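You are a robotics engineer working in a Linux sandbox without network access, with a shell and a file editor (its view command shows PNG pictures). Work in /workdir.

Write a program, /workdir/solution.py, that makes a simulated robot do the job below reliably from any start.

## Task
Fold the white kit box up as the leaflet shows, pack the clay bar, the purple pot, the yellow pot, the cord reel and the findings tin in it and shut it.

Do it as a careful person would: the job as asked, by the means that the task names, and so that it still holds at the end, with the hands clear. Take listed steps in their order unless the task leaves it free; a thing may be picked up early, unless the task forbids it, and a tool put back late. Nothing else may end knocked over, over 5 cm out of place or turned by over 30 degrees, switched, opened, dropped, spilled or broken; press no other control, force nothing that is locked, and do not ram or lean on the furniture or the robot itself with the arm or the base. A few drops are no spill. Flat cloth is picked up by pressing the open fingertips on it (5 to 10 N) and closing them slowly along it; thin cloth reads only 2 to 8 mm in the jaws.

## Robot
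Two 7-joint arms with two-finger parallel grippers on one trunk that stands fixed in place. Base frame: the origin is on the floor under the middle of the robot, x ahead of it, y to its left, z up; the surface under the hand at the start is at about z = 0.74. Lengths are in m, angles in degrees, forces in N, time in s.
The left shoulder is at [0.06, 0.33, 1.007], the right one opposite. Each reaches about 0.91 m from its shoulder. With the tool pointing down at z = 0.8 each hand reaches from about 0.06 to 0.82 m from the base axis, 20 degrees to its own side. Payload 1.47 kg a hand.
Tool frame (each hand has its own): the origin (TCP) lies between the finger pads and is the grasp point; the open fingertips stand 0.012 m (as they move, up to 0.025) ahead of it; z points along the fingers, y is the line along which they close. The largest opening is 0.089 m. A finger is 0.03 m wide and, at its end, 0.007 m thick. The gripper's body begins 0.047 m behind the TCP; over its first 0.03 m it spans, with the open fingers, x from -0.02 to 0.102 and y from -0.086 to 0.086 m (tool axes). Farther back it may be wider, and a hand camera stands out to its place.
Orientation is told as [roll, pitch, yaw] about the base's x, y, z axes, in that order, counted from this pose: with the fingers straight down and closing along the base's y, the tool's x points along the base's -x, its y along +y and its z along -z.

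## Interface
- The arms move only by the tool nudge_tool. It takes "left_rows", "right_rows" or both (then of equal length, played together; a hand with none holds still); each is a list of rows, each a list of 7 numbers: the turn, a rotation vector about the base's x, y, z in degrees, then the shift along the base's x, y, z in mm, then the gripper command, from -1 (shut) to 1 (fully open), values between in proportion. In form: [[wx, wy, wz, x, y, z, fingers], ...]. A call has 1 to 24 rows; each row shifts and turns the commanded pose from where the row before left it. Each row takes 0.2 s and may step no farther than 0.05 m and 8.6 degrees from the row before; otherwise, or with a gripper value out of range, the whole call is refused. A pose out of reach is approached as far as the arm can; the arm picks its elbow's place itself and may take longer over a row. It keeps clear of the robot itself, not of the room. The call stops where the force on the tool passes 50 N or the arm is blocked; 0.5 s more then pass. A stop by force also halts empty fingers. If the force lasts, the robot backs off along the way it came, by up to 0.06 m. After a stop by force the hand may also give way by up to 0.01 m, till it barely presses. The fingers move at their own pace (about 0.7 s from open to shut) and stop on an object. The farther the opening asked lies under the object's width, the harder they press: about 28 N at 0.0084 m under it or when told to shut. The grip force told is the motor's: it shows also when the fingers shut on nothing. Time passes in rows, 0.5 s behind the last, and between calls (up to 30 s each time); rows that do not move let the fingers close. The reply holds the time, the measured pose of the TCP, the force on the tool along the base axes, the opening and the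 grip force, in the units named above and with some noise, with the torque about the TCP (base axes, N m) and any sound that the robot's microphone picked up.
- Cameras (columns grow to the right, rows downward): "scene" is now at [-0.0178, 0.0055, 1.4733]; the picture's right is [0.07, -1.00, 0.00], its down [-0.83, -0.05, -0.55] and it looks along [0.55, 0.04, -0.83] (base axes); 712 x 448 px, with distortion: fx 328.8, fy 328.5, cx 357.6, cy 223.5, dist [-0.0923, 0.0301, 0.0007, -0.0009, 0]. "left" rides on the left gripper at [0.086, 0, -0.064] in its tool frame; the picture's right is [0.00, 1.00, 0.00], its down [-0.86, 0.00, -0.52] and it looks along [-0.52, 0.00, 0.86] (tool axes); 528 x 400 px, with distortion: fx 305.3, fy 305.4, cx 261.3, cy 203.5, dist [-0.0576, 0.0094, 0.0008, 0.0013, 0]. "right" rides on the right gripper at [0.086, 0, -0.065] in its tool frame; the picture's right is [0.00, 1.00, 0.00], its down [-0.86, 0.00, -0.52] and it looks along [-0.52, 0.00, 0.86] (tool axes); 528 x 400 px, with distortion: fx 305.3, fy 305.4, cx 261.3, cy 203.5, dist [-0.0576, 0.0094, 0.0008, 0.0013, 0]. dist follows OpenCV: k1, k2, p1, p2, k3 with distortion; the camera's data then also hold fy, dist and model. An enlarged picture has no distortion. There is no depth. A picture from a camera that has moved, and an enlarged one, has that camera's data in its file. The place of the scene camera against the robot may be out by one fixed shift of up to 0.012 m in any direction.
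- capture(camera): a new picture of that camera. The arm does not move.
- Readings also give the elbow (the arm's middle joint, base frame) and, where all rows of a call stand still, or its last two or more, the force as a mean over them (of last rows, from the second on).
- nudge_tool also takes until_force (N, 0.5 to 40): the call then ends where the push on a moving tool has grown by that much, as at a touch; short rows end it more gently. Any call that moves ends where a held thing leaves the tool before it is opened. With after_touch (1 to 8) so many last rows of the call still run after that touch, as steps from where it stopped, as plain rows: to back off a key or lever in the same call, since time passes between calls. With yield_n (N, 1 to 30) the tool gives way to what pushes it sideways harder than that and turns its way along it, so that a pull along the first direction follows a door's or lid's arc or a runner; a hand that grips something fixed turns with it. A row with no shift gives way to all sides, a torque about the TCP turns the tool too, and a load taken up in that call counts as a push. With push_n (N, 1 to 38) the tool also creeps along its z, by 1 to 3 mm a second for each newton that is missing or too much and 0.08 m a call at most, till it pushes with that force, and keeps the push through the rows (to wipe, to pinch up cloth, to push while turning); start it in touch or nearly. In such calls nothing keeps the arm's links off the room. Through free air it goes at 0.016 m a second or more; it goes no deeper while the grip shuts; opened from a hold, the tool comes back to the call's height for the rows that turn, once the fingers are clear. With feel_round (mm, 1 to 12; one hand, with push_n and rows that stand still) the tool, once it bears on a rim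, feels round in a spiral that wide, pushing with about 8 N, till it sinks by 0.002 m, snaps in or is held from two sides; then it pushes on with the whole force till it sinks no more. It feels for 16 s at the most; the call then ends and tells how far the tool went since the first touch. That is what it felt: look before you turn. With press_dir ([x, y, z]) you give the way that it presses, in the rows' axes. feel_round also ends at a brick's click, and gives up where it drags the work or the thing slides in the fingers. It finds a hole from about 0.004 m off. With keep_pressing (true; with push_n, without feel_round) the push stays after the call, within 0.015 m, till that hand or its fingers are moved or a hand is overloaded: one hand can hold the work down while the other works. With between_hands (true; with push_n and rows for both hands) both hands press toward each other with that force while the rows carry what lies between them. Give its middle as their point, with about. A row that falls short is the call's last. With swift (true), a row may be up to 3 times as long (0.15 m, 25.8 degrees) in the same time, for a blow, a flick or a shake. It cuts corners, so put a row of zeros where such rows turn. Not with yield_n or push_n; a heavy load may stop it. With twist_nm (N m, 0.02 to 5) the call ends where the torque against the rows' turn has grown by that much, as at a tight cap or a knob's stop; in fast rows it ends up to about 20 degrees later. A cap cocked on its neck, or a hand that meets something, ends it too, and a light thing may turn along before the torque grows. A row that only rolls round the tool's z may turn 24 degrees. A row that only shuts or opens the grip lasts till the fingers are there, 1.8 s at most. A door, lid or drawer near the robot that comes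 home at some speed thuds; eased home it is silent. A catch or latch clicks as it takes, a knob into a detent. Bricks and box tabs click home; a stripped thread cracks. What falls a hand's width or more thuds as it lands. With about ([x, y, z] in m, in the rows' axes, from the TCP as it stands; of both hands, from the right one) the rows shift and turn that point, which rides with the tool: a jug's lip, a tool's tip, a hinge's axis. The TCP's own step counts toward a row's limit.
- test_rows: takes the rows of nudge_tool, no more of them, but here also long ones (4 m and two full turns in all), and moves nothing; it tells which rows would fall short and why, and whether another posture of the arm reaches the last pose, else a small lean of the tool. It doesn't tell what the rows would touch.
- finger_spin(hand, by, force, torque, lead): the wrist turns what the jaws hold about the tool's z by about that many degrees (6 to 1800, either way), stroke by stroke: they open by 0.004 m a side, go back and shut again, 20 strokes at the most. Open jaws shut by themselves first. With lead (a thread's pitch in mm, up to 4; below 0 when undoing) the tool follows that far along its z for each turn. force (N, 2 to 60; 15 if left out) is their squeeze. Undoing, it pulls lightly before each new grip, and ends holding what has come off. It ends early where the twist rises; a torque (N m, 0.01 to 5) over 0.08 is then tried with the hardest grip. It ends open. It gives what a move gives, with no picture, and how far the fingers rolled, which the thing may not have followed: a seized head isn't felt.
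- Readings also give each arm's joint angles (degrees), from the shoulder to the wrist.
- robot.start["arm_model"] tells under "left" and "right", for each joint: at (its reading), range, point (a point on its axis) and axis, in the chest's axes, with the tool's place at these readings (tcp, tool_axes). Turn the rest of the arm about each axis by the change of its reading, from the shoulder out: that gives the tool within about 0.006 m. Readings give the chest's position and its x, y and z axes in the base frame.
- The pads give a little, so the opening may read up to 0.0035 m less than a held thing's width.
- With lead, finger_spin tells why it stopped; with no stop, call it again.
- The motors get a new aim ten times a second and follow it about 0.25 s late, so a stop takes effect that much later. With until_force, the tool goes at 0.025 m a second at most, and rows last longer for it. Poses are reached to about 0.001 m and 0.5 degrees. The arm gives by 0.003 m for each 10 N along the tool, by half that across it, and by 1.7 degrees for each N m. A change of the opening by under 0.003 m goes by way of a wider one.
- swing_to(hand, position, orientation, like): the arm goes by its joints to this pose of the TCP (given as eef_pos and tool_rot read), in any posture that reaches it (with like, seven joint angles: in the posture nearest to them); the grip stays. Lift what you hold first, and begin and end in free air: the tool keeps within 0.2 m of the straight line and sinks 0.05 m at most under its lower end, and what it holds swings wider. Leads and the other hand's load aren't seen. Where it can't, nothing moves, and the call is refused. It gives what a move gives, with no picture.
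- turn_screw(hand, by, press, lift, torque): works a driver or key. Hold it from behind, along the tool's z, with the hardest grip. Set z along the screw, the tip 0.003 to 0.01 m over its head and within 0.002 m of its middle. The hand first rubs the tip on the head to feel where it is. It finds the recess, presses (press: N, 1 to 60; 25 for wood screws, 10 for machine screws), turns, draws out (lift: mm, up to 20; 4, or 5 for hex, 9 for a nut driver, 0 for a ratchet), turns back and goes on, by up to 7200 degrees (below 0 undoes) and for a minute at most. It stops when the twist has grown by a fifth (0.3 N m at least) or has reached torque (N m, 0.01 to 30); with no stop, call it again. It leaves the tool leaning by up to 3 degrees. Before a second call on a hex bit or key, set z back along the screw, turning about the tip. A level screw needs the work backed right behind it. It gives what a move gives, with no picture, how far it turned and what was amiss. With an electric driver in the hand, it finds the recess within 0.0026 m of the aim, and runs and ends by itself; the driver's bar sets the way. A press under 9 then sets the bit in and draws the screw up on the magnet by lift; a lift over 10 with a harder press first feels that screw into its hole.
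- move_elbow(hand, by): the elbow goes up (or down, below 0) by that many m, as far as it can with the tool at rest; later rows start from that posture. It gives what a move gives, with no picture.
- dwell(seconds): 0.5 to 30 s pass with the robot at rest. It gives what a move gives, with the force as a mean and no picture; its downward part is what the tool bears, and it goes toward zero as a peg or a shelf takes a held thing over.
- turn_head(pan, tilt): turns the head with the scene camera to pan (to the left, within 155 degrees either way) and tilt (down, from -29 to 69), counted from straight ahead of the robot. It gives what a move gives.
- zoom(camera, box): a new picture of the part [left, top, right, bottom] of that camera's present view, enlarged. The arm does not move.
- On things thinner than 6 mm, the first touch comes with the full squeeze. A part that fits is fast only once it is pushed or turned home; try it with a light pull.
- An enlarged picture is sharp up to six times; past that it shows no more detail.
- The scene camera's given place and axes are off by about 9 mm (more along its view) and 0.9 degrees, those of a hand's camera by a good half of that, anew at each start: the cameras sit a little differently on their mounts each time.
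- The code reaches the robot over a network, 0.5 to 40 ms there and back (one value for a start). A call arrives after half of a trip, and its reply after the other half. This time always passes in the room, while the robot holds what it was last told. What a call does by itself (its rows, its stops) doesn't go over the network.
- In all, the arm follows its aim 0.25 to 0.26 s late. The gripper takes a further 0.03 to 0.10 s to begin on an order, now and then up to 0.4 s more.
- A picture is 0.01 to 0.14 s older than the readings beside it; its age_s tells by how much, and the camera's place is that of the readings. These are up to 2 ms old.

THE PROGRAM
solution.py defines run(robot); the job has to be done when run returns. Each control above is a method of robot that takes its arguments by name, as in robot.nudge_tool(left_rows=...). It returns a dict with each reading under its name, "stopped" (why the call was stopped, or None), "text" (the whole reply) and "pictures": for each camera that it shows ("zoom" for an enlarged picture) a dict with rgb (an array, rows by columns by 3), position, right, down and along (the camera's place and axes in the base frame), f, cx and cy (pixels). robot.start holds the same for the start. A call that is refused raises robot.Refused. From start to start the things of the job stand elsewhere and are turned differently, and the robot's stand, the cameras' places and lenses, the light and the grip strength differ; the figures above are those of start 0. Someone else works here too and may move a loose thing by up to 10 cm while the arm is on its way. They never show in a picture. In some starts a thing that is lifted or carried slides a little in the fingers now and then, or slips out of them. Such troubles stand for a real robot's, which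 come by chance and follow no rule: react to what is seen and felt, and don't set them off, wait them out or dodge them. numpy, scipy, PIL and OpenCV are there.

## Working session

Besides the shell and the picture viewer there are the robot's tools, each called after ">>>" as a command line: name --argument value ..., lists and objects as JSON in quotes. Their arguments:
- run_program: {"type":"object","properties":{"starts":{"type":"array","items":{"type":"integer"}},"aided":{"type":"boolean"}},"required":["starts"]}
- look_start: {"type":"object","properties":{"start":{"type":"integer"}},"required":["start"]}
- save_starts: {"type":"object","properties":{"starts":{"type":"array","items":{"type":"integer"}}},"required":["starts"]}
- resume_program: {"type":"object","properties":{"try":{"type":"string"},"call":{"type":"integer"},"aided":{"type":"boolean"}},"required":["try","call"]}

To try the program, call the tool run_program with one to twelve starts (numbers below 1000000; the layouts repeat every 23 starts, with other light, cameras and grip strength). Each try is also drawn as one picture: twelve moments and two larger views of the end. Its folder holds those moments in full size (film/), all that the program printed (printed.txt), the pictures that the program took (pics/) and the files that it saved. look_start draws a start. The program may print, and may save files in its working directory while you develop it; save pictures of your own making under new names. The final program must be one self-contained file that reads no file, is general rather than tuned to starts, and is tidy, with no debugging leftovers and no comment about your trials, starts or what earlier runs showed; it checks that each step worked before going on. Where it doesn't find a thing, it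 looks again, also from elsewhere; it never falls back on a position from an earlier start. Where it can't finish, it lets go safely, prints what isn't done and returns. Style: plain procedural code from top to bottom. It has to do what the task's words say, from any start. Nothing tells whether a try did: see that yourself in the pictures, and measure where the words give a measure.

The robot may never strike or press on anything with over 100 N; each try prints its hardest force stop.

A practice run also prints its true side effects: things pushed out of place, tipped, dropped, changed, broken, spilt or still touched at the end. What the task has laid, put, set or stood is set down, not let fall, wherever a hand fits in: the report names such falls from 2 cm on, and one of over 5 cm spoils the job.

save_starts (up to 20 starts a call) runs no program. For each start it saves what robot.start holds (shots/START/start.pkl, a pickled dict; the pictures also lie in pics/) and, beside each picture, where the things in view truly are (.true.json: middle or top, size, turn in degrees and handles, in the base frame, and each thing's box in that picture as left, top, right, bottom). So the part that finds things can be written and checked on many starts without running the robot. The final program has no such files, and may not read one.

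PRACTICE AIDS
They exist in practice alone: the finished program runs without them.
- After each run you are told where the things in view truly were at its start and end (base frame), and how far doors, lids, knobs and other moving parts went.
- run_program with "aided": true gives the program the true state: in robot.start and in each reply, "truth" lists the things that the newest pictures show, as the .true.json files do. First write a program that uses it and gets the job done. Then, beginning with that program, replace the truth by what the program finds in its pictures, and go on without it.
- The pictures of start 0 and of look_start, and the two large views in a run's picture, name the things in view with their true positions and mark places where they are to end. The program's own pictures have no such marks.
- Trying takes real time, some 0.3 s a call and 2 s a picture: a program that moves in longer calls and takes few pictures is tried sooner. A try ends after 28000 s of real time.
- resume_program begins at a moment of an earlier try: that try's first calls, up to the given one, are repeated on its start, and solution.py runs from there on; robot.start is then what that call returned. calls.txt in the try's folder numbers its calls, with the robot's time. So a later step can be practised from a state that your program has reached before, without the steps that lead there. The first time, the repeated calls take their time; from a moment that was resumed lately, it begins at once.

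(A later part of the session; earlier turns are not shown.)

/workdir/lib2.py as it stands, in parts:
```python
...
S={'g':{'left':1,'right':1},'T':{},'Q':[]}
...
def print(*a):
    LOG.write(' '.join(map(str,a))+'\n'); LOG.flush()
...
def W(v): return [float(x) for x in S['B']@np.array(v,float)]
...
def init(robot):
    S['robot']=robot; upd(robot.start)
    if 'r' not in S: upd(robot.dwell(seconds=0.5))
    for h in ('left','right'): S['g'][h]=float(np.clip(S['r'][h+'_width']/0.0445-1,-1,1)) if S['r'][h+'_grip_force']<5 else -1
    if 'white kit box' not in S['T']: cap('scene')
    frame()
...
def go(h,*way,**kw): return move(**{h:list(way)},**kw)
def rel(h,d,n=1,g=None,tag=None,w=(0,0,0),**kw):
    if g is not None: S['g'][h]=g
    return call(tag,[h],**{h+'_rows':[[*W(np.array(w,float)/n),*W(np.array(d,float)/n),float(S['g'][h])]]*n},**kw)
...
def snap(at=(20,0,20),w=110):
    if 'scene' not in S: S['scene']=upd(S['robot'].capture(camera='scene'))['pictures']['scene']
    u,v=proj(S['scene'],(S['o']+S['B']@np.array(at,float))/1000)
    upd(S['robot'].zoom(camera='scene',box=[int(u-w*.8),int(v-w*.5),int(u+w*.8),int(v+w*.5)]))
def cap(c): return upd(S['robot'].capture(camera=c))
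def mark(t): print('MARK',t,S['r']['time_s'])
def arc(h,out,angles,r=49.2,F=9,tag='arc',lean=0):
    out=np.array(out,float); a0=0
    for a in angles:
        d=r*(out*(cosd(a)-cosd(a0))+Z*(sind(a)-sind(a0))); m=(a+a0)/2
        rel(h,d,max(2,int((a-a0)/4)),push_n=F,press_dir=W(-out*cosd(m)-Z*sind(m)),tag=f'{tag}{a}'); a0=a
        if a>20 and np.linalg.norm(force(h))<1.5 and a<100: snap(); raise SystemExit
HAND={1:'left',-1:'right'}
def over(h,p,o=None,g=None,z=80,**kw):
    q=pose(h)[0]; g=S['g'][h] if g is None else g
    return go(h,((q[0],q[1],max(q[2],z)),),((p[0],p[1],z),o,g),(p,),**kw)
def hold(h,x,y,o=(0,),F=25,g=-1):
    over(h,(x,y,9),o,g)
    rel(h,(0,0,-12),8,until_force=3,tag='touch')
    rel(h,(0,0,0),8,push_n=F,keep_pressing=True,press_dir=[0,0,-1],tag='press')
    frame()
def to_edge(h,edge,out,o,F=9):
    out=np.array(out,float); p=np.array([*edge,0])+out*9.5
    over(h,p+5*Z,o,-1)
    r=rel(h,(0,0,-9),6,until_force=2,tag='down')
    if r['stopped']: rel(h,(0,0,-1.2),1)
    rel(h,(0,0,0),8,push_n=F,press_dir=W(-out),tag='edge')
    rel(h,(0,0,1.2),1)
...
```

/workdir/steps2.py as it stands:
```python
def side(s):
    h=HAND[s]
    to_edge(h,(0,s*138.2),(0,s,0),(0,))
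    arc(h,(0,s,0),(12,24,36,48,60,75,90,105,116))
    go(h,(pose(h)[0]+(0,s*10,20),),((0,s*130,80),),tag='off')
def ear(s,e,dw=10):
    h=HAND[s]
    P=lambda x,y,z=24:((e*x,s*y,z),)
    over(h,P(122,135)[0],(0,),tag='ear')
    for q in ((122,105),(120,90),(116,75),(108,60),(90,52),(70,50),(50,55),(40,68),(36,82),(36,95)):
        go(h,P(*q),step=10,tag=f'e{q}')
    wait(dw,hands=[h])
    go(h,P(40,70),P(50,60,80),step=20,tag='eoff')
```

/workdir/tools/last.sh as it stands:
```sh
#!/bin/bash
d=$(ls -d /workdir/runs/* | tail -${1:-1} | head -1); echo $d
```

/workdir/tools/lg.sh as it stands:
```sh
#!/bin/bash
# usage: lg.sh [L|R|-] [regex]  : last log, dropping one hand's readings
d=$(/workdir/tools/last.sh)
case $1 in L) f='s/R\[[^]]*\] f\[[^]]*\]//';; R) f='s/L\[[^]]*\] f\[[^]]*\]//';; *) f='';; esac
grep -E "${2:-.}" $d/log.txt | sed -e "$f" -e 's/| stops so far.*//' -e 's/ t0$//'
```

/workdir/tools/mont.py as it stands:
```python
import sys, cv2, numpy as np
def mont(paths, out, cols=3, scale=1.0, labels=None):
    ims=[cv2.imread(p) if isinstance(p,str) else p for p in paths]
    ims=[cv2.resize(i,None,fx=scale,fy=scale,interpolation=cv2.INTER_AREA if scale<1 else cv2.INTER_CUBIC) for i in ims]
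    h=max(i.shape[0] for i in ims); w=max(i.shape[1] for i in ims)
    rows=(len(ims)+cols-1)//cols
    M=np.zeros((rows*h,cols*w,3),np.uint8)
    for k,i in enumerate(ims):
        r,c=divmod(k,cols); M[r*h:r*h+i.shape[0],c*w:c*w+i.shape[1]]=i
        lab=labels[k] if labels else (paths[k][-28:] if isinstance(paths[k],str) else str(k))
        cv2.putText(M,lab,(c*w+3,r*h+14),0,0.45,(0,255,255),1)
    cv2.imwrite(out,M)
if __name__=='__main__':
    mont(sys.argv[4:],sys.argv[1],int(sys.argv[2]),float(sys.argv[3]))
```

>>> run_program --starts '[1]' --aided true

```text
start 1: the program ran to its end; ended at 179 s after 102 calls; force stops 0; side effects: none; picture: runs/018_start1/film.png
truly, at the start (base frame, m): white kit box middle [0.452, 0.022, 0.741], turned -93.0 degrees; clay bar middle [0.616, -0.189, 0.751], turned 156.0 degrees; white kit box inside top [0.453, 0.022, 0.743], turned -93.0 degrees; purple pot middle [0.814, -0.069, 0.752], turned 102.0 degrees; yellow pot middle [0.819, -0.151, 0.752], turned -52.0 degrees; cord reel middle [0.519, -0.214, 0.752], turned 44.0 degrees; findings tin middle [0.431, -0.196, 0.75], turned 174.0 degrees; white kit box left side middle [0.457, 0.136, 0.741], turned to 0.0 degrees (shut 90.0, open 0.0); white kit box left front ear middle [0.355, 0.141, 0.741], turned to -0.0 degrees (shut 90.0, open 0.0); white kit box left back ear middle [0.558, 0.13, 0.741], turned to 0.0 degrees (shut 90.0, open 0.0); white kit box front wall middle [0.35, 0.027, 0.741], turned to -0.0 degrees (shut 90.0, open 0.0); white kit box back wall middle [0.553, 0.017, 0.741], turned to -0.0 degrees (shut 90.0, open 0.0); white kit box wall top middle [0.323, 0.029, 0.741], turned to -0.0 degrees (shut 90.0,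 open 0.0); white kit box inner wall middle [0.295, 0.03, 0.741], turned to 0.0 degrees (shut 90.0, open 0.0); white kit box right side middle [0.446, -0.091, 0.741], turned to 0.0 degrees (shut 90.0, open 0.0); leaflet middle [0.61, -0.359, 0.873], turned -180.0 degrees
truly, at the end (base frame, m): white kit box middle [0.46, 0.022, 0.741], turned -93.0 degrees; clay bar middle [0.616, -0.189, 0.751], turned 156.0 degrees; white kit box inside top [0.461, 0.022, 0.743], turned -93.0 degrees; purple pot middle [0.814, -0.069, 0.752], turned 102.0 degrees; yellow pot middle [0.819, -0.151, 0.752], turned -52.0 degrees; cord reel middle [0.519, -0.214, 0.752], turned 44.0 degrees; findings tin middle [0.431, -0.196, 0.75], turned 174.0 degrees; white kit box right side middle [0.454, -0.082, 0.761], turned to 51.0 degrees (shut 90.0, open 0.0); white kit box right front ear middle [0.389, -0.057, 0.778], turned to 103.5 degrees (shut 90.0, open 0.0); white kit box right back ear middle [0.524, -0.065, 0.778], turned to 99.4 degrees (shut 90.0, open 0.0); white kit box left side middle [0.465, 0.127, 0.76], turned to 49.1 degrees (shut 90.0, open 0.0); white kit box left front ear middle [0.398, 0.109, 0.779], turned to 103.0 degrees (shut 90.0, open 0.0); white kit box left back ear middle [0.536, 0.103, 0.778], turned to 93.5 degrees (shut 90.0, open 0.0); white kit box front wall middle [0.359, 0.027, 0.742], turned to 0.0 degrees (shut 90.0, open 0.0); white kit box back wall middle [0.561, 0.017, 0.742], turned to 0.0 degrees (shut 90.0, open 0.0); white kit box wall top middle [0.331, 0.029, 0.742], turned to -0.0 degrees (shut 90.0, open 0.0)
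truly, parts that move: white kit box left side turns from 90 (shut) to 0 (open) degrees: 0 at the start, 0 to 128.8 on the way, 49.1 at the end; white kit box left front ear turns from 90 (shut) to 0 (open) degrees: -0 at the start, -0 to 172 on the way, 103 at the end; white kit box left back ear turns from 90 (shut) to 0 (open) degrees: 0 at the start, 0 to 172 on the way, 93.5 at the end; white kit box front wall turns from 90 (shut) to 0 (open) degrees: -0 at the start, -0 to -0 on the way, 0 at the end; white kit box back wall turns from 90 (shut) to 0 (open) degrees: -0 at the start, -0 to 0.1 on the way, 0 at the end; white kit box wall top turns from 90 (shut) to 0 (open) degrees: -0 at the start, -0 to -0 on the way, -0 at the end; white kit box inner wall turns from 90 (shut) to 0 (open) degrees: 0 at the start, 0 to 0 on the way, -0 at the end; white kit box right side turns from 90 (shut) to 0 (open) degrees: 0 at the start, 0 to 133.6 on the way, 51 at the end
```

```bash
cd /workdir && tools/lg.sh - | sed -n '/MARK sides/,$p'
```

```text
MARK sides 57.3
[59] ear: L[-122.2 134.5 24.3] f[-0. 0.6 -0.1] box[1 1 1] y-93
[61] e(122, 105): L[-121. 104.3 23.4] f[0.2 0.9 1.2] LS77 LF14 
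[62] e(120, 90): L[-120.8 90.7 24.4] f[-1.3 0.4 -0.1] LS83 LF25 
[63] e(116, 75): L[-115.5 75. 24. ] f[-0.7 0.6 -0.1] LF45 
[64] e(108, 60): L[-107.9 58.9 23.4] f[-0.6 0.8 -0.5] LF66 
[65] e(90, 52): L[-89.1 52.2 25.5] f[-0.1 0.6 1.1] LS77 LF90 
[67] e(70, 50): L[-71.9 49.4 23.7] f[-0.2 0.9 0.2] LS69 LF113 
[68] e(50, 55): L[-49.3 54.9 23.1] f[-0.4 0.1 0.2] LS64 LF138 
[69] e(40, 68): L[-39.8 68.4 24.1] f[-0.1 0.9 -1. ] LS57 LF153 
[70] e(36, 82): L[-35.8 82.2 24.3] f[-0.2 -0.7 1. ] LS56 LF166 
[71] e(36, 95): L[-35.2 94.7 24.7] f[-0.1 -1.7 0.7] LS47 LF172 
[82] wait: L[-35.7 94.5 24.1] f[-0.1 0.5 0.5] 
[83] eoff: L[-51.3 59.2 79.3] f[-0.1 0.9 0.5] LS49 LF104 
[86] ear: L[122.2 135.2 23.5] f[-0.5 -0.2 -1.2] 
[87] e(122, 105): L[122.4 105.3 23.7] f[-0.1 0.1 -0.4] LS77 LB15 
[88] e(120, 90): L[120.3 90.4 24.9] f[0.9 0.7 0.2] LS83 LB28 
[89] e(116, 75): L[116.2 74.9 24.2] f[0.8 0.2 -1. ] LS85 LB47 
[90] e(108, 60): L[108.2 59.7 23.9] f[-0.2 0.8 0.3] LS83 LB67 
[92] e(90, 52): L[89.8 52.1 23.5] f[0.3 -0.3 0.3] LS74 LB92 
[93] e(70, 50): L[70.3 50.1 23.1] f[1.1 -0.8 -0.3] LS68 LB118 
[94] e(50, 55): L[50.3 55.5 25.3] f[0.3 0. -1.2] LS62 LB138 
[95] e(40, 68): L[39.1 66.8 23.8] f[0.6 -1. -0.2] LS57 LB152 
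[96] e(36, 82): L[35.6 83. 24.4] f[-0.8 -0.3 0.6] LS55 LB166 
[97] e(36, 95): L[36.8 93.8 24. ] f[1.6 -1. 0.3] LS48 LB172 
[98] wait: L[36.5 94.6 24.4] f[0.6 -0.9 0.3] 
[100] eoff: L[50.3 60.1 79.2] f[0.1 1. 0.3] LB94 
[107] touch: L[0.9 59.5 3.3] f[-0. 0.3 -0.3] STOP touch
[110] press: L[1.8 58.9 2.9] f[-8.5 5.4 24.4] 
[111] ear: R[-121.4 -135.2 23.6] f[0.6 -0.1 0.7] 
[113] e(122, 105): R[-122.7 -104.5 24.1] f[0.6 -1.2 0.1] RS78 RF13 box[1 -1 1] y-93
[114] e(120, 90): R[-119.8 -90.8 23.6] f[0. -0.9 -0.9] RS84 RF25 
[115] e(116, 75): R[-116.4 -74.8 23.8] f[-0.2 -1.8 -0.3] RS85 RF43 
[116] e(108, 60): R[-108.3 -59.5 24.3] f[-0.5 -0.7 -0.6] RF64 
[117] e(90, 52): R[-90.5 -51.8 24.3] f[-0.5 -0.1 0.3] RS80 RF88 
[118] e(70, 50): R[-68.7 -50.5 23.8] f[1. 0.5 0.9] RS73 RF118 
[120] e(50, 55): R[-51.1 -54.2 23.7] f[-0.6 0.7 0.6] RS66 RF136 
[121] e(40, 68): R[-39. -68.5 24.3] f[-0.6 0.8 -0.3] RS59 RF154 
[122] e(36, 82): R[-36.2 -81. 24. ] f[0.4 -0.1 -0.2] RS58 RF165 
[123] e(36, 95): R[-36.2 -95.4 24.4] f[-0.2 1.3 0.8] RS45 RF172 
[154] wait: R[-36. -95.8 24.2] f[-0.4 0.5 0.1] LS49 
[155] eoff: R[-50.8 -59.4 80.6] f[-0.4 -0.7 0.3] RS51 RF104 box[3 -2 1] y-93
[158] ear: R[122.3 -135.3 22.5] f[-0.6 -0.1 -0.6] 
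[159] e(122, 105): R[122.4 -106.2 23.8] f[0.7 -1.4 -0.1] RS78 RB13 
[160] e(120, 90): R[120. -90. 24.] f[-0.4 -1.6 -0.7] RS87 RB27 
[161] e(116, 75): R[115.8 -74.3 25. ] f[0.6 -1.3 -0.1] RB47 
[162] e(108, 60): R[106.4 -60.3 24.4] f[0.4 -0.8 0.3] RB70 
[163] e(90, 52): R[90.7 -51.5 24.8] f[1.6 0.2 0.2] RS79 RB93 
[164] e(70, 50): R[70.3 -49.6 23.1] f[0.6 0.3 0.2] RS71 RB119 
[165] e(50, 55): R[49.7 -55. 24. ] f[1.2 -0.1 0.1] RS65 RB140 
[167] e(40, 68): R[39.6 -68.8 23.3] f[-0.3 0.3 0.1] RS59 RB155 
[168] e(36, 82): R[36.8 -82.2 24.2] f[0.5 -0.2 -0.3] RS58 RB166 
[168] e(36, 95): R[36.4 -94.3 24.4] f[0. 1.7 0.9] RS47 RB172 
[172] wait: R[36.2 -94.5 24.3] f[1.9 -0.1 1.3] 
[174] eoff: R[48.8 -60.4 80.1] f[-0.1 -0.2 0.9] RS51 RB100 
MARK ears 178.9
```

```bash
cd /workdir && cat >> steps2.py <<'E'
def front():
    h='right'; o=(90,); off=np.array([-25.4,0,0])
    hold('left',45,15,(0,15,0))
    P=lambda x,z:((x-25.4,0,z),)
    over(h,P(-179.5-6.5,5)[0],o,0)
    r=rel(h,(0,0,-9),6,until_force=2,tag='down')
    if r['stopped']: rel(h,(0,0,-1.2),1)
    rel(h,(0,0,0),8,push_n=6,press_dir=W((1,0,0)),tag='edge')
    rel(h,(0,0,1.2),1)
    arc(h,(-1,0,0),(12,24,36),r=52,F=5)
    snap((-60,0,30))
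    for x,z in ((-160,38),(-148,50),(-132,62),(-112,72),(-92,78),(-72,78),(-55,74),(-45,66),(-43,56),(-43,46),(-45,36),(-48,26),(-50,16)):
        go(h,P(x,z),step=8,tag=f'f{x},{z}')
        if z in (72,66,36): snap((-60,0,30))
    snap((-60,0,30))
E
cat lib2.py steps2.py > solution.py; cat >> solution.py <<'E'
def run(robot):
    init(robot); snap()
    front()
E
tail -3 runs/018_start1/calls.txt
```

```text
100 176.0 s nudge_tool
101 178.9 s nudge_tool
102 178.9 s zoom
```

>>> resume_program --try "018_start1" --call 102 --aided true

```text
start 1: the program ran to its end; ended at 199 s after 14 calls; force stops 0; side effects: kit box is still touched; picture: runs/019_start1/film.png
truly, at the start (base frame, m): white kit box middle [0.452, 0.022, 0.741], turned -93.0 degrees; clay bar middle [0.616, -0.189, 0.751], turned 156.0 degrees; white kit box inside top [0.453, 0.022, 0.743], turned -93.0 degrees; purple pot middle [0.814, -0.069, 0.752], turned 102.0 degrees; yellow pot middle [0.819, -0.151, 0.752], turned -52.0 degrees; cord reel middle [0.519, -0.214, 0.752], turned 44.0 degrees; findings tin middle [0.431, -0.196, 0.75], turned 174.0 degrees; white kit box left side middle [0.457, 0.136, 0.741], turned to 0.0 degrees (shut 90.0, open 0.0); white kit box left front ear middle [0.355, 0.141, 0.741], turned to -0.0 degrees (shut 90.0, open 0.0); white kit box left back ear middle [0.558, 0.13, 0.741], turned to 0.0 degrees (shut 90.0, open 0.0); white kit box front wall middle [0.35, 0.027, 0.741], turned to -0.0 degrees (shut 90.0, open 0.0); white kit box back wall middle [0.553, 0.017, 0.741], turned to -0.0 degrees (shut 90.0, open 0.0); white kit box wall top middle [0.323, 0.029, 0.741], turned to -0.0 degrees (shut 90.0, open 0.0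); white kit box inner wall middle [0.295, 0.03, 0.741], turned to 0.0 degrees (shut 90.0, open 0.0); white kit box right side middle [0.446, -0.091, 0.741], turned to 0.0 degrees (shut 90.0, open 0.0); leaflet middle [0.61, -0.359, 0.873], turned -180.0 degrees
truly, at the end (base frame, m): white kit box middle [0.465, 0.018, 0.741], turned -93.0 degrees; clay bar middle [0.616, -0.189, 0.751], turned 156.0 degrees; white kit box inside top [0.466, 0.018, 0.743], turned -93.0 degrees; purple pot middle [0.814, -0.069, 0.752], turned 102.0 degrees; yellow pot middle [0.819, -0.151, 0.752], turned -52.0 degrees; cord reel middle [0.519, -0.214, 0.752], turned 44.0 degrees; findings tin middle [0.431, -0.196, 0.75], turned 174.0 degrees; white kit box back wall middle [0.566, 0.013, 0.741], turned to 0.2 degrees (shut 90.0, open 0.0); white kit box inner wall middle [0.308, 0.027, 0.742], turned to 0.0 degrees (shut 90.0, open 0.0); white kit box left back ear middle [0.541, 0.096, 0.778], turned to 92.3 degrees (shut 90.0, open 0.0); white kit box wall top middle [0.336, 0.025, 0.742], turned to -0.0 degrees (shut 90.0, open 0.0); white kit box right back ear middle [0.529, -0.069, 0.778], turned to 100.0 degrees (shut 90.0, open 0.0); white kit box front wall middle [0.364, 0.024, 0.742], turned to 0.2 degrees (shut 90.0, open 0.0); white kit box left side middle [0.47, 0.122, 0.761], turned to 52.7 degrees (shut 90.0, open 0.0); white kit box right side middle [0.459, -0.086, 0.76], turned to 50.1 degrees (shut 90.0, open 0.0); white kit box left front ear middle [0.402, 0.103, 0.778], turned to 102.6 degrees (shut 90.0, open 0.0)
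truly, parts that move: white kit box left side turns from 90 (shut) to 0 (open) degrees: 0 at the start, 0 to 127.7 on the way, 52.7 at the end; white kit box left front ear turns from 90 (shut) to 0 (open) degrees: -0 at the start, -0 to 171.8 on the way, 102.6 at the end; white kit box left back ear turns from 90 (shut) to 0 (open) degrees: 0 at the start, 0 to 171.4 on the way, 92.3 at the end; white kit box front wall turns from 90 (shut) to 0 (open) degrees: -0 at the start, -0 to 8.2 on the way, 0.2 at the end; white kit box back wall turns from 90 (shut) to 0 (open) degrees: -0 at the start, -0 to 0.2 on the way, 0.2 at the end; white kit box wall top turns from 90 (shut) to 0 (open) degrees: -0 at the start, -0 to 5.1 on the way, -0 at the end; white kit box inner wall turns from 90 (shut) to 0 (open) degrees: 0 at the start, 0 to 4.5 on the way, 0 at the end; white kit box right side turns from 90 (shut) to 0 (open) degrees: 0 at the start, 0 to 131.8 on the way, 50.1 at the end
```

```bash
cd /workdir && tools/lg.sh - ; d=$(tools/last.sh); python3 tools/mont.py view/a.png 3 0.7 $(ls $d/pics/*zoom.png | tail -6)
```

```text
[185] touch: L[46.8 12.8 7.3] f[-0. 0.4 1. ] LS53 RS50 LF103 RF103 LB92 RB100 box[0 0 1] y-93 t0 STOP touch
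[187] press: L[49.8 10.8 6.5] f[-7.9 3.9 25.8] box[3 -2 1] y-93
[192] down: R[-212.8 -0.2 2. ] f[-0. 0.5 0.4] w44 STOP touch
[195] edge: R[-201.4 -0.8 0.4] f[-3.3 1.5 -0.6] w45 
[196] arc12: R[-198.3 -1.1 11.6] f[-1.8 -0.6 -0.4] w45 FW4 WT2 IW2 
[198] arc24: R[-193.6 -1. 21.1] f[-3.1 0.1 -0.9] w45 FW8 WT5 IW4 
[199] arc36: R[-184.2 -0.2 31. ] f[0.2 0.3 -0.8] w45 FW0 WT-0 IW0 box[2 -1 1] y-93
```

View /workdir/view/a.png

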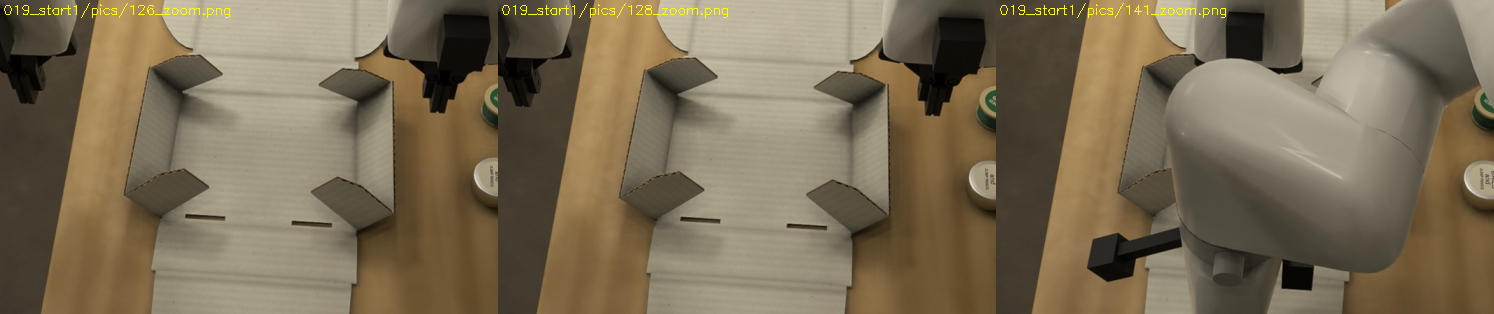

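```bash
cd /workdir && cat lib2.py steps2.py > solution.py; cat >> solution.py <<'E'
def run(robot):
    init(robot); snap()
    h='right'
    hold('left',45,15,(0,15,0))
    for g,c in ((-1,0),(0,22.3)):
        over(h,(-187-c,0,5),(90,),g)
        r=rel(h,(0,0,-9),6,until_force=2,tag='down')
        rel(h,(0,0,-1.2),1)
        for k in range(7):
            rel(h,(1.5,0,0),2,tag='in')
            print(S['r']['right_width'],S['now']['white kit box']['centre'])
        cap('right')
        rel(h,(-10,0,5),2)
E
```

```text
(no output)
```

>>> resume_program --try "018_start1" --call 102 --aided true

```text
start 1: the program ran to its end; ended at 213 s after 29 calls; force stops 0; side effects: kit box is still touched; picture: runs/020_start1/film.png
truly, at the start (base frame, m): white kit box middle [0.452, 0.022, 0.741], turned -93.0 degrees; clay bar middle [0.616, -0.189, 0.751], turned 156.0 degrees; white kit box inside top [0.453, 0.022, 0.743], turned -93.0 degrees; purple pot middle [0.814, -0.069, 0.752], turned 102.0 degrees; yellow pot middle [0.819, -0.151, 0.752], turned -52.0 degrees; cord reel middle [0.519, -0.214, 0.752], turned 44.0 degrees; findings tin middle [0.431, -0.196, 0.75], turned 174.0 degrees; white kit box left side middle [0.457, 0.136, 0.741], turned to 0.0 degrees (shut 90.0, open 0.0); white kit box left front ear middle [0.355, 0.141, 0.741], turned to -0.0 degrees (shut 90.0, open 0.0); white kit box left back ear middle [0.558, 0.13, 0.741], turned to 0.0 degrees (shut 90.0, open 0.0); white kit box front wall middle [0.35, 0.027, 0.741], turned to -0.0 degrees (shut 90.0, open 0.0); white kit box back wall middle [0.553, 0.017, 0.741], turned to -0.0 degrees (shut 90.0, open 0.0); white kit box wall top middle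 [0.323, 0.029, 0.741], turned to -0.0 degrees (shut 90.0, open 0.0); white kit box inner wall middle [0.295, 0.03, 0.741], turned to 0.0 degrees (shut 90.0, open 0.0); white kit box right side middle [0.446, -0.091, 0.741], turned to 0.0 degrees (shut 90.0, open 0.0); leaflet middle [0.61, -0.359, 0.873], turned -180.0 degrees
truly, at the end (base frame, m): white kit box middle [0.465, 0.018, 0.741], turned -93.0 degrees; clay bar middle [0.616, -0.189, 0.751], turned 156.0 degrees; white kit box inside top [0.467, 0.018, 0.743], turned -93.0 degrees; purple pot middle [0.814, -0.069, 0.752], turned 102.0 degrees; yellow pot middle [0.819, -0.151, 0.752], turned -52.0 degrees; cord reel middle [0.519, -0.214, 0.752], turned 44.0 degrees; findings tin middle [0.431, -0.196, 0.75], turned 174.0 degrees; white kit box back wall middle [0.566, 0.012, 0.741], turned to 0.2 degrees (shut 90.0, open 0.0); white kit box inner wall middle [0.309, 0.027, 0.743], turned to -0.0 degrees (shut 90.0, open 0.0); white kit box left back ear middle [0.542, 0.096, 0.778], turned to 92.3 degrees (shut 90.0, open 0.0); white kit box wall top middle [0.336, 0.025, 0.743], turned to 0.0 degrees (shut 90.0, open 0.0); white kit box right back ear middle [0.529, -0.069, 0.778], turned to 100.0 degrees (shut 90.0, open 0.0); white kit box left side middle [0.471, 0.122, 0.761], turned to 52.7 degrees (shut 90.0, open 0.0); white kit box front wall middle [0.364, 0.024, 0.742], turned to 1.1 degrees (shut 90.0, open 0.0); white kit box right side middle [0.459, -0.086, 0.76], turned to 50.1 degrees (shut 90.0, open 0.0); white kit box left front ear middle [0.403, 0.103, 0.778], turned to 102.6 degrees (shut 90.0, open 0.0)
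truly, parts that move: white kit box left side turns from 90 (shut) to 0 (open) degrees: 0 at the start, 0 to 52.7 on the way, 52.7 at the end; white kit box left front ear turns from 90 (shut) to 0 (open) degrees: -0 at the start, -0 to 102.6 on the way, 102.6 at the end; white kit box left back ear turns from 90 (shut) to 0 (open) degrees: 0 at the start, 0 to 92.4 on the way, 92.3 at the end; white kit box front wall turns from 90 (shut) to 0 (open) degrees: -0 at the start, -0 to 1.1 on the way, 1.1 at the end; white kit box back wall turns from 90 (shut) to 0 (open) degrees: -0 at the start, -0 to 0.2 on the way, 0.2 at the end; white kit box wall top turns from 90 (shut) to 0 (open) degrees: -0 at the start, -0 to -0 on the way, 0 at the end; white kit box inner wall turns from 90 (shut) to 0 (open) degrees: 0 at the start, 0 to 0 on the way, -0 at the end; white kit box right side turns from 90 (shut) to 0 (open) degrees: 0 at the start, 0 to 50.1 on the way, 50.1 at the end
```

```bash
cd /workdir && tools/lg.sh - ; d=$(tools/last.sh); python3 tools/mont.py view/a.png 2 1.2 $(ls $d/pics/*right.png | tail -2)
```

```text
[185] touch: L[47.5 13.1 7.2] f[0.1 0.5 1.4] LS53 RS50 LF103 RF103 LB92 RB100 box[0 0 1] y-93 t0 STOP touch
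[187] press: L[49.4 11.6 6.3] f[-7.5 5. 24.7] box[2 -2 1] y-93
[192] down: R[-187.7 -1.4 0.7] f[-0.7 -0.3 -0.4] STOP touch
[194] in: R[-185.9 -1. 0.3] f[-2.3 -0. 2.9] 
0.0 [0.463, 0.019, 0.741]
[195] in: R[-185. -1.1 0.4] f[-2.1 0.4 4. ] 
0.0 [0.463, 0.019, 0.741]
[196] in: R[-184.6 -1.1 0.4] f[-2.4 -1.9 3.6] 
0.0 [0.463, 0.019, 0.741]
[197] in: R[-184.1 -1.3 0.5] f[-3.8 -1.2 4.8] box[2 0 1] y-93
0.0 [0.464, 0.019, 0.741]
[198] in: R[-183.7 -1.3 0.5] f[-7.6 -0.8 5.6] 
0.0 [0.464, 0.019, 0.741]
[199] in: R[-183.2 -1.2 0.4] f[-8.6 -1.8 6.9] 
0.0 [0.464, 0.018, 0.741]
[200] in: R[-182.7 -0.8 0.4] f[-9.6 -0.9 7.6] 
0.0 [0.465, 0.018, 0.741]
[204] down: R[-211.2 -0.4 2.4] f[-0.7 -0.5 1.7] w44 STOP touch
[206] in: R[-208.8 -0.6 1.9] f[-0.4 1.8 1.6] w44 
0.0444 [0.465, 0.018, 0.741]
[207] in: R[-207.2 -1. 1.6] f[-1.2 0.4 1.4] w45 
0.0449 [0.465, 0.018, 0.741]
[208] in: R[-205.5 -1. 1.4] f[-0.7 -0.7 2.5] w45 
0.0449 [0.465, 0.018, 0.741]
[209] in: R[-204.8 -0.8 1.4] f[-0.8 -0.4 1.8] w45 
0.0449 [0.465, 0.018, 0.741]
[210] in: R[-202.6 -0.7 1.2] f[-0.7 -1.8 2.9] w45 
0.0449 [0.465, 0.018, 0.741]
[211] in: R[-202.2 -0.7 1.2] f[-2. -1.6 0.4] w45 
0.0449 [0.465, 0.018, 0.741]
[212] in: R[-200.9 -0. 1.4] f[-2.2 -0.7 0.4] w44 
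0.0444 [0.465, 0.018, 0.741]
```

View /workdir/view/a.png

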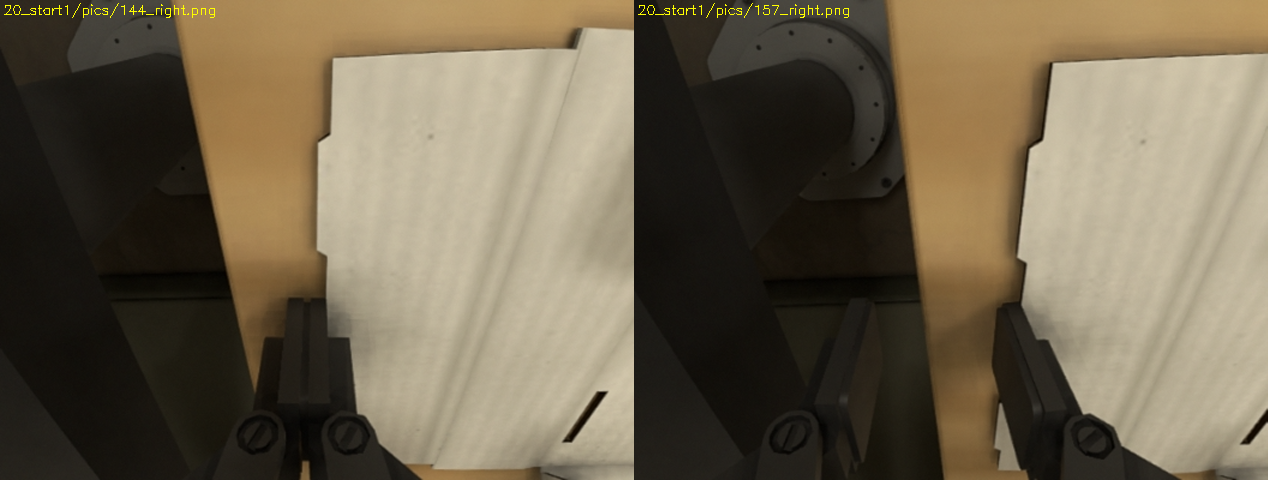

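```bash
cd /workdir && python3 - <<'E'
s=open('steps2.py').read(); s=s[:s.index('def front')]
s+='''def front():
    h='right'; o=(90,)
    hold('left',45,15,(0,15,0))
    P=lambda x,z:((x,0,z),)
    to_edge(h,(-179.5,0),(-1,0,0),o,F=8)
    arc(h,(-1,0,0),(12,24,36,48),r=52,F=6)
    cap(h)
    for x,z in ((-152,44),(-135,58),(-112,70),(-92,76),(-72,76),(-55,72),(-45,66),(-43,58)):
        go(h,P(x,z),step=8,tag=f'f{x},{z}')
        if z in (70,58): cap(h); cap('left')
    mark('top')
    go(h,((-67,0,58),None,0),((-67,0,58),),((-67,0,58),),((-67,0,58),),tag='open')
    for x,z in ((-67,48),(-68,38),(-69,28),(-70,18)):
        go(h,P(x,z),step=8,tag=f'f{x},{z}')
    cap(h); cap('left')
    for g in (-0.3,-0.6,-0.8,-1): go(h,((-73,0,18),None,g),((-73,0,18),),((-73,0,18),),tag=f'g{g}')
    cap(h); cap('left')
    go(h,((-73,0,18),None,-0.2),((-73,0,18),),((-73,0,18),),((-73,0,80),),tag='out')
    cap(h)
'''
open('steps2.py','w').write(s)
E
cat lib2.py steps2.py > solution.py; cat >> solution.py <<'E'
def run(robot):
    init(robot); snap()
    front()
E
```

```text
(no output)
```

>>> resume_program --try "018_start1" --call 102 --aided true

```text
start 1: the program ran to its end; ended at 221 s after 44 calls; force stops 0; side effects: kit box is still touched; picture: runs/021_start1/film.png
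truly, at the start (base frame, m): white kit box middle [0.452, 0.022, 0.741], turned -93.0 degrees; clay bar middle [0.616, -0.189, 0.751], turned 156.0 degrees; white kit box inside top [0.453, 0.022, 0.743], turned -93.0 degrees; purple pot middle [0.814, -0.069, 0.752], turned 102.0 degrees; yellow pot middle [0.819, -0.151, 0.752], turned -52.0 degrees; cord reel middle [0.519, -0.214, 0.752], turned 44.0 degrees; findings tin middle [0.431, -0.196, 0.75], turned 174.0 degrees; white kit box left side middle [0.457, 0.136, 0.741], turned to 0.0 degrees (shut 90.0, open 0.0); white kit box left front ear middle [0.355, 0.141, 0.741], turned to -0.0 degrees (shut 90.0, open 0.0); white kit box left back ear middle [0.558, 0.13, 0.741], turned to 0.0 degrees (shut 90.0, open 0.0); white kit box front wall middle [0.35, 0.027, 0.741], turned to -0.0 degrees (shut 90.0, open 0.0); white kit box back wall middle [0.553, 0.017, 0.741], turned to -0.0 degrees (shut 90.0, open 0.0); white kit box wall top middle [0.323, 0.029, 0.741], turned to -0.0 degrees (shut 90.0, open 0.0); white kit box inner wall middle [0.295, 0.03, 0.741], turned to 0.0 degrees (shut 90.0, open 0.0); white kit box right side middle [0.446, -0.091, 0.741], turned to 0.0 degrees (shut 90.0, open 0.0); leaflet middle [0.61, -0.359, 0.873], turned -180.0 degrees
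truly, at the end (base frame, m): white kit box middle [0.468, 0.018, 0.741], turned -93.0 degrees; clay bar middle [0.616, -0.189, 0.751], turned 156.0 degrees; white kit box inside top [0.47, 0.018, 0.743], turned -93.0 degrees; purple pot middle [0.814, -0.069, 0.752], turned 102.0 degrees; cord reel middle [0.519, -0.214, 0.752], turned 44.0 degrees; findings tin middle [0.431, -0.196, 0.75], turned 174.0 degrees; white kit box back wall middle [0.569, 0.012, 0.741], turned to 0.3 degrees (shut 90.0, open 0.0); white kit box left back ear middle [0.545, 0.096, 0.778], turned to 92.3 degrees (shut 90.0, open 0.0); white kit box right back ear middle [0.532, -0.07, 0.778], turned to 100.0 degrees (shut 90.0, open 0.0); white kit box front wall middle [0.367, 0.023, 0.742], turned to -0.0 degrees (shut 90.0, open 0.0); white kit box left front ear middle [0.406, 0.102, 0.778], turned to 102.6 degrees (shut 90.0, open 0.0); white kit box left side middle [0.474, 0.121, 0.761], turned to 52.7 degrees (shut 90.0, open 0.0); white kit box right front ear middle [0.397, -0.061, 0.779], turned to 103.1 degrees (shut 90.0, open 0.0); white kit box wall top middle [0.339, 0.025, 0.742], turned to 12.5 degrees (shut 90.0, open 0.0); white kit box inner wall middle [0.314, 0.026, 0.754], turned to 13.6 degrees (shut 90.0, open 0.0); white kit box right side middle [0.462, -0.087, 0.76], turned to 50.1 degrees (shut 90.0, open 0.0)
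truly, parts that move: white kit box left side turns from 90 (shut) to 0 (open) degrees: 0 at the start, 0 to 52.7 on the way, 52.7 at the end; white kit box left front ear turns from 90 (shut) to 0 (open) degrees: -0 at the start, -0 to 102.6 on the way, 102.6 at the end; white kit box left back ear turns from 90 (shut) to 0 (open) degrees: 0 at the start, 0 to 92.4 on the way, 92.3 at the end; white kit box front wall turns from 90 (shut) to 0 (open) degrees: -0 at the start, -0.2 to 9.3 on the way, -0 at the end; white kit box back wall turns from 90 (shut) to 0 (open) degrees: -0 at the start, -0 to 0.3 on the way, 0.3 at the end; white kit box wall top turns from 90 (shut) to 0 (open) degrees: -0 at the start, -0 to 35.5 on the way, 12.5 at the end; white kit box inner wall turns from 90 (shut) to 0 (open) degrees: 0 at the start, 0 to 28.6 on the way, 13.6 at the end; white kit box right side turns from 90 (shut) to 0 (open) degrees: 0 at the start, 0 to 50.1 on the way, 50.1 at the end
```

```bash
cd /workdir && tools/lg.sh - ; d=$(tools/last.sh); python3 tools/mont.py view/a.png 4 0.7 $(ls $d/pics/*right.png | tail -n +2| tail -6) $(ls $d/pics/*left.png | tail -2)
```

```text
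[185] touch: L[46.6 12.9 7.3] f[0.2 0.6 1.5] LS53 RS50 LF103 RF103 LB92 RB100 box[0 0 1] y-93 t0 STOP touch
[187] press: L[49.9 10.7 6.4] f[-5.4 3.5 23.5] box[3 -2 1] y-93
[192] down: R[-190.2 -0.6 0.5] f[-0.7 -0.3 -0.4] STOP touch
[195] edge: R[-184.1 -0.3 0.4] f[-7.9 -0.7 4.6] 
[196] arc12: R[-181.9 -1.8 10. ] f[-6.2 -0.2 0.6] FW3 WT2 IW2 box[3 -2 1] y-93
[198] arc24: R[-179.5 -2.3 20.2] f[-6.2 -0.3 0.8] FW6 WT6 IW5 
[199] arc36: R[-175.1 -2.2 30. ] f[-7.5 -1.3 1.7] FW8 WT10 IW9 
[200] arc48: R[-169.4 -2.1 39.5] f[-8.9 -1.6 2.9] FW9 WT15 IW14 
[201] f-152,44: R[-151.4 0.3 46.2] f[-9.4 -5. 10.5] FW-0 WT36 IW29 box[5 -1 1] y-93
[202] f-135,58: R[-129.7 0.4 56.4] f[0.6 0.4 0.3] WT12 IW14 
[204] f-112,70: R[-112.5 0. 70.4] f[0.7 0.2 0. ] 
[205] f-92,76: R[-92.2 0.2 75.4] f[0.5 0.6 0.4] 
[206] f-72,76: R[-71.5 -0. 76.1] f[0.1 -0.7 -0.3] 
[208] f-55,72: R[-55.2 0.4 71.1] f[0.1 0. 0. ] 
[208] f-45,66: R[-43.9 0.6 66.1] f[0.1 0.1 -0.6] 
[209] f-43,58: R[-43.2 0.2 58. ] f[-0.3 0.5 0. ] 
MARK top 209.4
[211] open: R[-68. -1. 59.] f[-0.4 -0.4 0. ] w44 
[212] f-67,48: R[-67.3 -0. 47.3] f[-0.1 0.2 -0.5] w44 
[213] f-68,38: R[-67.8 -1. 38.1] f[0.9 -0.3 -0.5] w44 
[214] f-69,28: R[-68.2 0.2 26.5] f[-0.6 0.1 0.5] w44 
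[214] f-70,18: R[-69.5 -0.6 18.9] f[0.8 0. 0.4] w44 
[216] g-0.3: R[-73.1 0.7 18.5] f[-0.3 0.1 1. ] w32 
[217] g-0.6: R[-73.5 -0.3 17.5] f[-1. -0.2 -0.5] w17 
[218] g-0.8: R[-73. -0.1 18. ] f[-0.5 -0.2 1.7] w9 
[220] g-1: R[-73.3 -0.1 17.9] f[-0.3 0.4 -0.3] 
[221] out: R[-73.3 -1.5 81.8] f[0.2 0. -0.3] w36 
```

View /workdir/view/a.png

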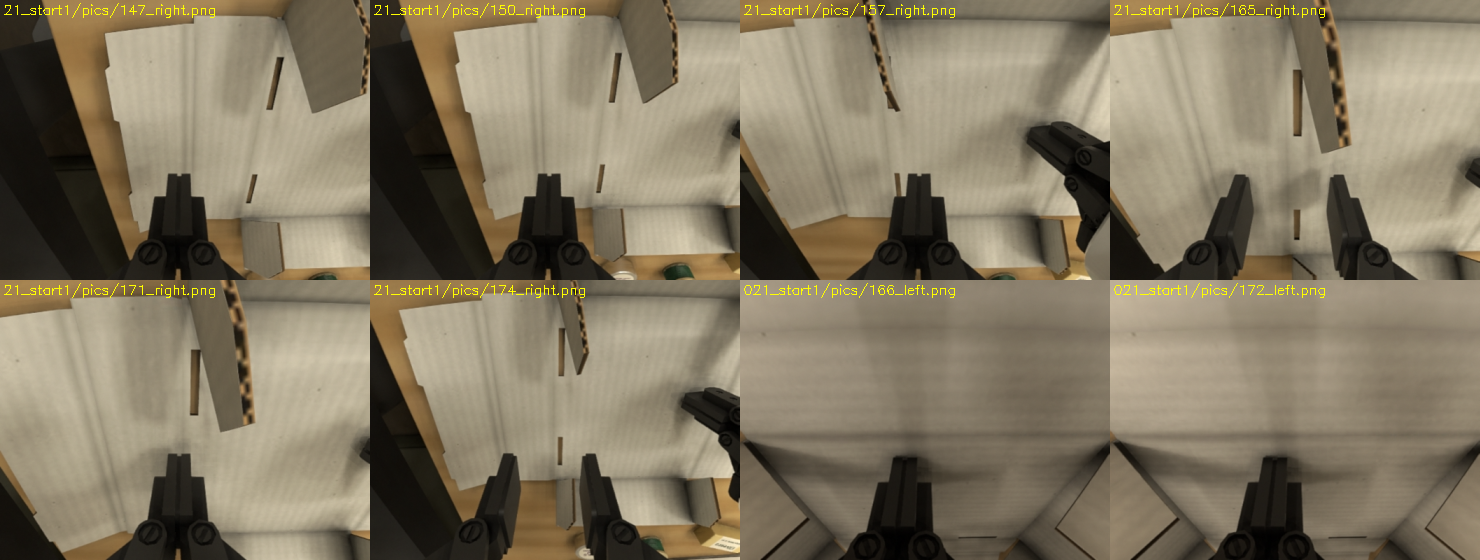

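```bash
cd /workdir && python3 - <<'E'
s=open('steps2.py').read()
s=s.replace("arc(h,(-1,0,0),(12,24,36,48),r=52,F=6)\n    cap(h)","arc(h,(-1,0,0),(6,12,20,28,36,45,55,65,75,85),r=101,F=5)\n    cap(h)")
s=s.replace("((-152,44),(-135,58),(-112,70),(-92,76),(-72,76),(-55,72),(-45,66),(-43,58))","((-70,92),(-60,84),(-52,75),(-45,66),(-43,58))")
s=s.replace("if z in (70,58): cap(h); cap('left')","if z in (75,58): cap(h)").replace("cap(h); cap('left')","cap(h)")
open('steps2.py','w').write(s)
s=open('lib2.py').read()
s=s.replace("<1.5 and a<100","<1.0 and a<60")
open('lib2.py','w').write(s)
E
cat lib2.py steps2.py > solution.py; cat >> solution.py <<'E'
def run(robot):
    init(robot); snap()
    front()
E
```

```text
(no output)
```

>>> resume_program --try "018_start1" --call 102 --aided true

```text
start 1: the program ran to its end; ended at 201 s after 16 calls; force stops 0; side effects: kit box is still touched; picture: runs/022_start1/film.png
truly, at the start (base frame, m): white kit box middle [0.452, 0.022, 0.741], turned -93.0 degrees; clay bar middle [0.616, -0.189, 0.751], turned 156.0 degrees; white kit box inside top [0.453, 0.022, 0.743], turned -93.0 degrees; purple pot middle [0.814, -0.069, 0.752], turned 102.0 degrees; yellow pot middle [0.819, -0.151, 0.752], turned -52.0 degrees; cord reel middle [0.519, -0.214, 0.752], turned 44.0 degrees; findings tin middle [0.431, -0.196, 0.75], turned 174.0 degrees; white kit box left side middle [0.457, 0.136, 0.741], turned to 0.0 degrees (shut 90.0, open 0.0); white kit box left front ear middle [0.355, 0.141, 0.741], turned to -0.0 degrees (shut 90.0, open 0.0); white kit box left back ear middle [0.558, 0.13, 0.741], turned to 0.0 degrees (shut 90.0, open 0.0); white kit box front wall middle [0.35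, 0.027, 0.741], turned to -0.0 degrees (shut 90.0, open 0.0); white kit box back wall middle [0.553, 0.017, 0.741], turned to -0.0 degrees (shut 90.0, open 0.0); white kit box wall top middle [0.323, 0.029, 0.741], turned to -0.0 degrees (shut 90.0, open 0.0); white kit box inner wall middle [0.295, 0.03, 0.741], turned to 0.0 degrees (shut 90.0, open 0.0); white kit box right side middle [0.446, -0.091, 0.741], turned to 0.0 degrees (shut 90.0, open 0.0); leaflet middle [0.61, -0.359, 0.873], turned -180.0 degrees
truly, at the end (base frame, m): white kit box middle [0.466, 0.018, 0.741], turned -93.0 degrees; clay bar middle [0.616, -0.189, 0.751], turned 156.0 degrees; white kit box inside top [0.468, 0.017, 0.743], turned -93.0 degrees; purple pot middle [0.814, -0.069, 0.752], turned 102.0 degrees; yellow pot middle [0.819, -0.151, 0.752], turned -52.0 degrees; cord reel middle [0.519, -0.214, 0.752], turned 44.0 degrees; findings tin middle [0.431, -0.196, 0.75], turned 174.0 degrees; white kit box back wall middle [0.567, 0.013, 0.741], turned to 0.2 degrees (shut 90.0, open 0.0); white kit box left back ear middle [0.542, 0.096, 0.778], turned to 92.3 degrees (shut 90.0, open 0.0); white kit box inner wall middle [0.31, 0.025, 0.742], turned to 0.5 degrees (shut 90.0, open 0.0); white kit box wall top middle [0.337, 0.024, 0.742], turned to 0.3 degrees (shut 90.0, open 0.0); white kit box front wall middle [0.365, 0.022, 0.742], turned to -0.0 degrees (shut 90.0, open 0.0); white kit box left side middle [0.471, 0.121, 0.761], turned to 52.7 degrees (shut 90.0, open 0.0); white kit box left front ear middle [0.403, 0.102, 0.778], turned to 102.6 degrees (shut 90.0, open 0.0); white kit box right side middle [0.461, -0.087, 0.76], turned to 50.1 degrees (shut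 90.0, open 0.0); white kit box right front ear middle [0.396, -0.062, 0.779], turned to 103.1 degrees (shut 90.0, open 0.0)
truly, parts that move: white kit box left side turns from 90 (shut) to 0 (open) degrees: 0 at the start, 0 to 52.7 on the way, 52.7 at the end; white kit box left front ear turns from 90 (shut) to 0 (open) degrees: -0 at the start, -0 to 102.6 on the way, 102.6 at the end; white kit box left back ear turns from 90 (shut) to 0 (open) degrees: 0 at the start, 0 to 92.4 on the way, 92.3 at the end; white kit box front wall turns from 90 (shut) to 0 (open) degrees: -0 at the start, -0 to 11.9 on the way, -0 at the end; white kit box back wall turns from 90 (shut) to 0 (open) degrees: -0 at the start, -0 to 0.2 on the way, 0.2 at the end; white kit box wall top turns from 90 (shut) to 0 (open) degrees: -0 at the start, -0 to 8 on the way, 0.3 at the end; white kit box inner wall turns from 90 (shut) to 0 (open) degrees: 0 at the start, 0 to 7.1 on the way, 0.5 at the end; white kit box right side turns from 90 (shut) to 0 (open) degrees: 0 at the start, 0 to 50.1 on the way, 50.1 at the end
```

```bash
cd /workdir && tools/lg.sh - ; d=$(tools/last.sh); python3 tools/mont.py view/a.png 3 0.7 $(ls $d/pics/*right.png | tail -n +2| tail -6)
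```

```text
[185] touch: L[46.6 13. 7.3] f[0.3 0.1 0.9] LS53 RS50 LF103 RF103 LB92 RB100 box[0 0 1] y-93 t0 STOP touch
[187] press: L[49. 11.4 6.5] f[-7.5 3.7 24.1] box[2 -1 1] y-93
[193] down: R[-189. -1. 0.6] f[0.4 -0.1 0.1] STOP touch
[195] edge: R[-182.7 -0.4 0.1] f[-6.8 0.3 4.8] box[2 -2 1] y-93
[197] arc6: R[-181.1 -1.8 9.8] f[-4.3 1.2 0.5] FW3 WT2 IW2 box[4 -2 1] y-93
[198] arc12: R[-178.8 -2.2 20.6] f[-3.3 0.2 0.1] FW7 WT5 IW4 
[199] arc20: R[-174.3 -2.3 34. ] f[-2.9 0.1 0.1] FW12 WT8 IW7 
[200] arc28: R[-165.4 -1. 47.1] f[0.7 0.8 -1.1] FW-0 WT0 IW0 
[201] arc36: R[-154.5 -1. 57.9] f[-0.6 -0.4 0.3] ls: cannot access '/workdir/runs/022_start1/pics/*right.png': No such file or directory
Traceback (most recent call last):
  File "/workdir/tools/mont.py", line 14, in <module>
    mont(sys.argv[4:],sys.argv[1],int(sys.argv[2]),float(sys.argv[3]))
    ~~~~^^^^^^^^^^^^^^^^^^^^^^^^^^^^^^^^^^^^^^^^^^^^^^^^^^^^^^^^^^^^^^
  File "/workdir/tools/mont.py", line 5, in mont
    h=max(i.shape[0] for i in ims); w=max(i.shape[1] for i in ims)
ValueError: max() iterable argument is empty
```

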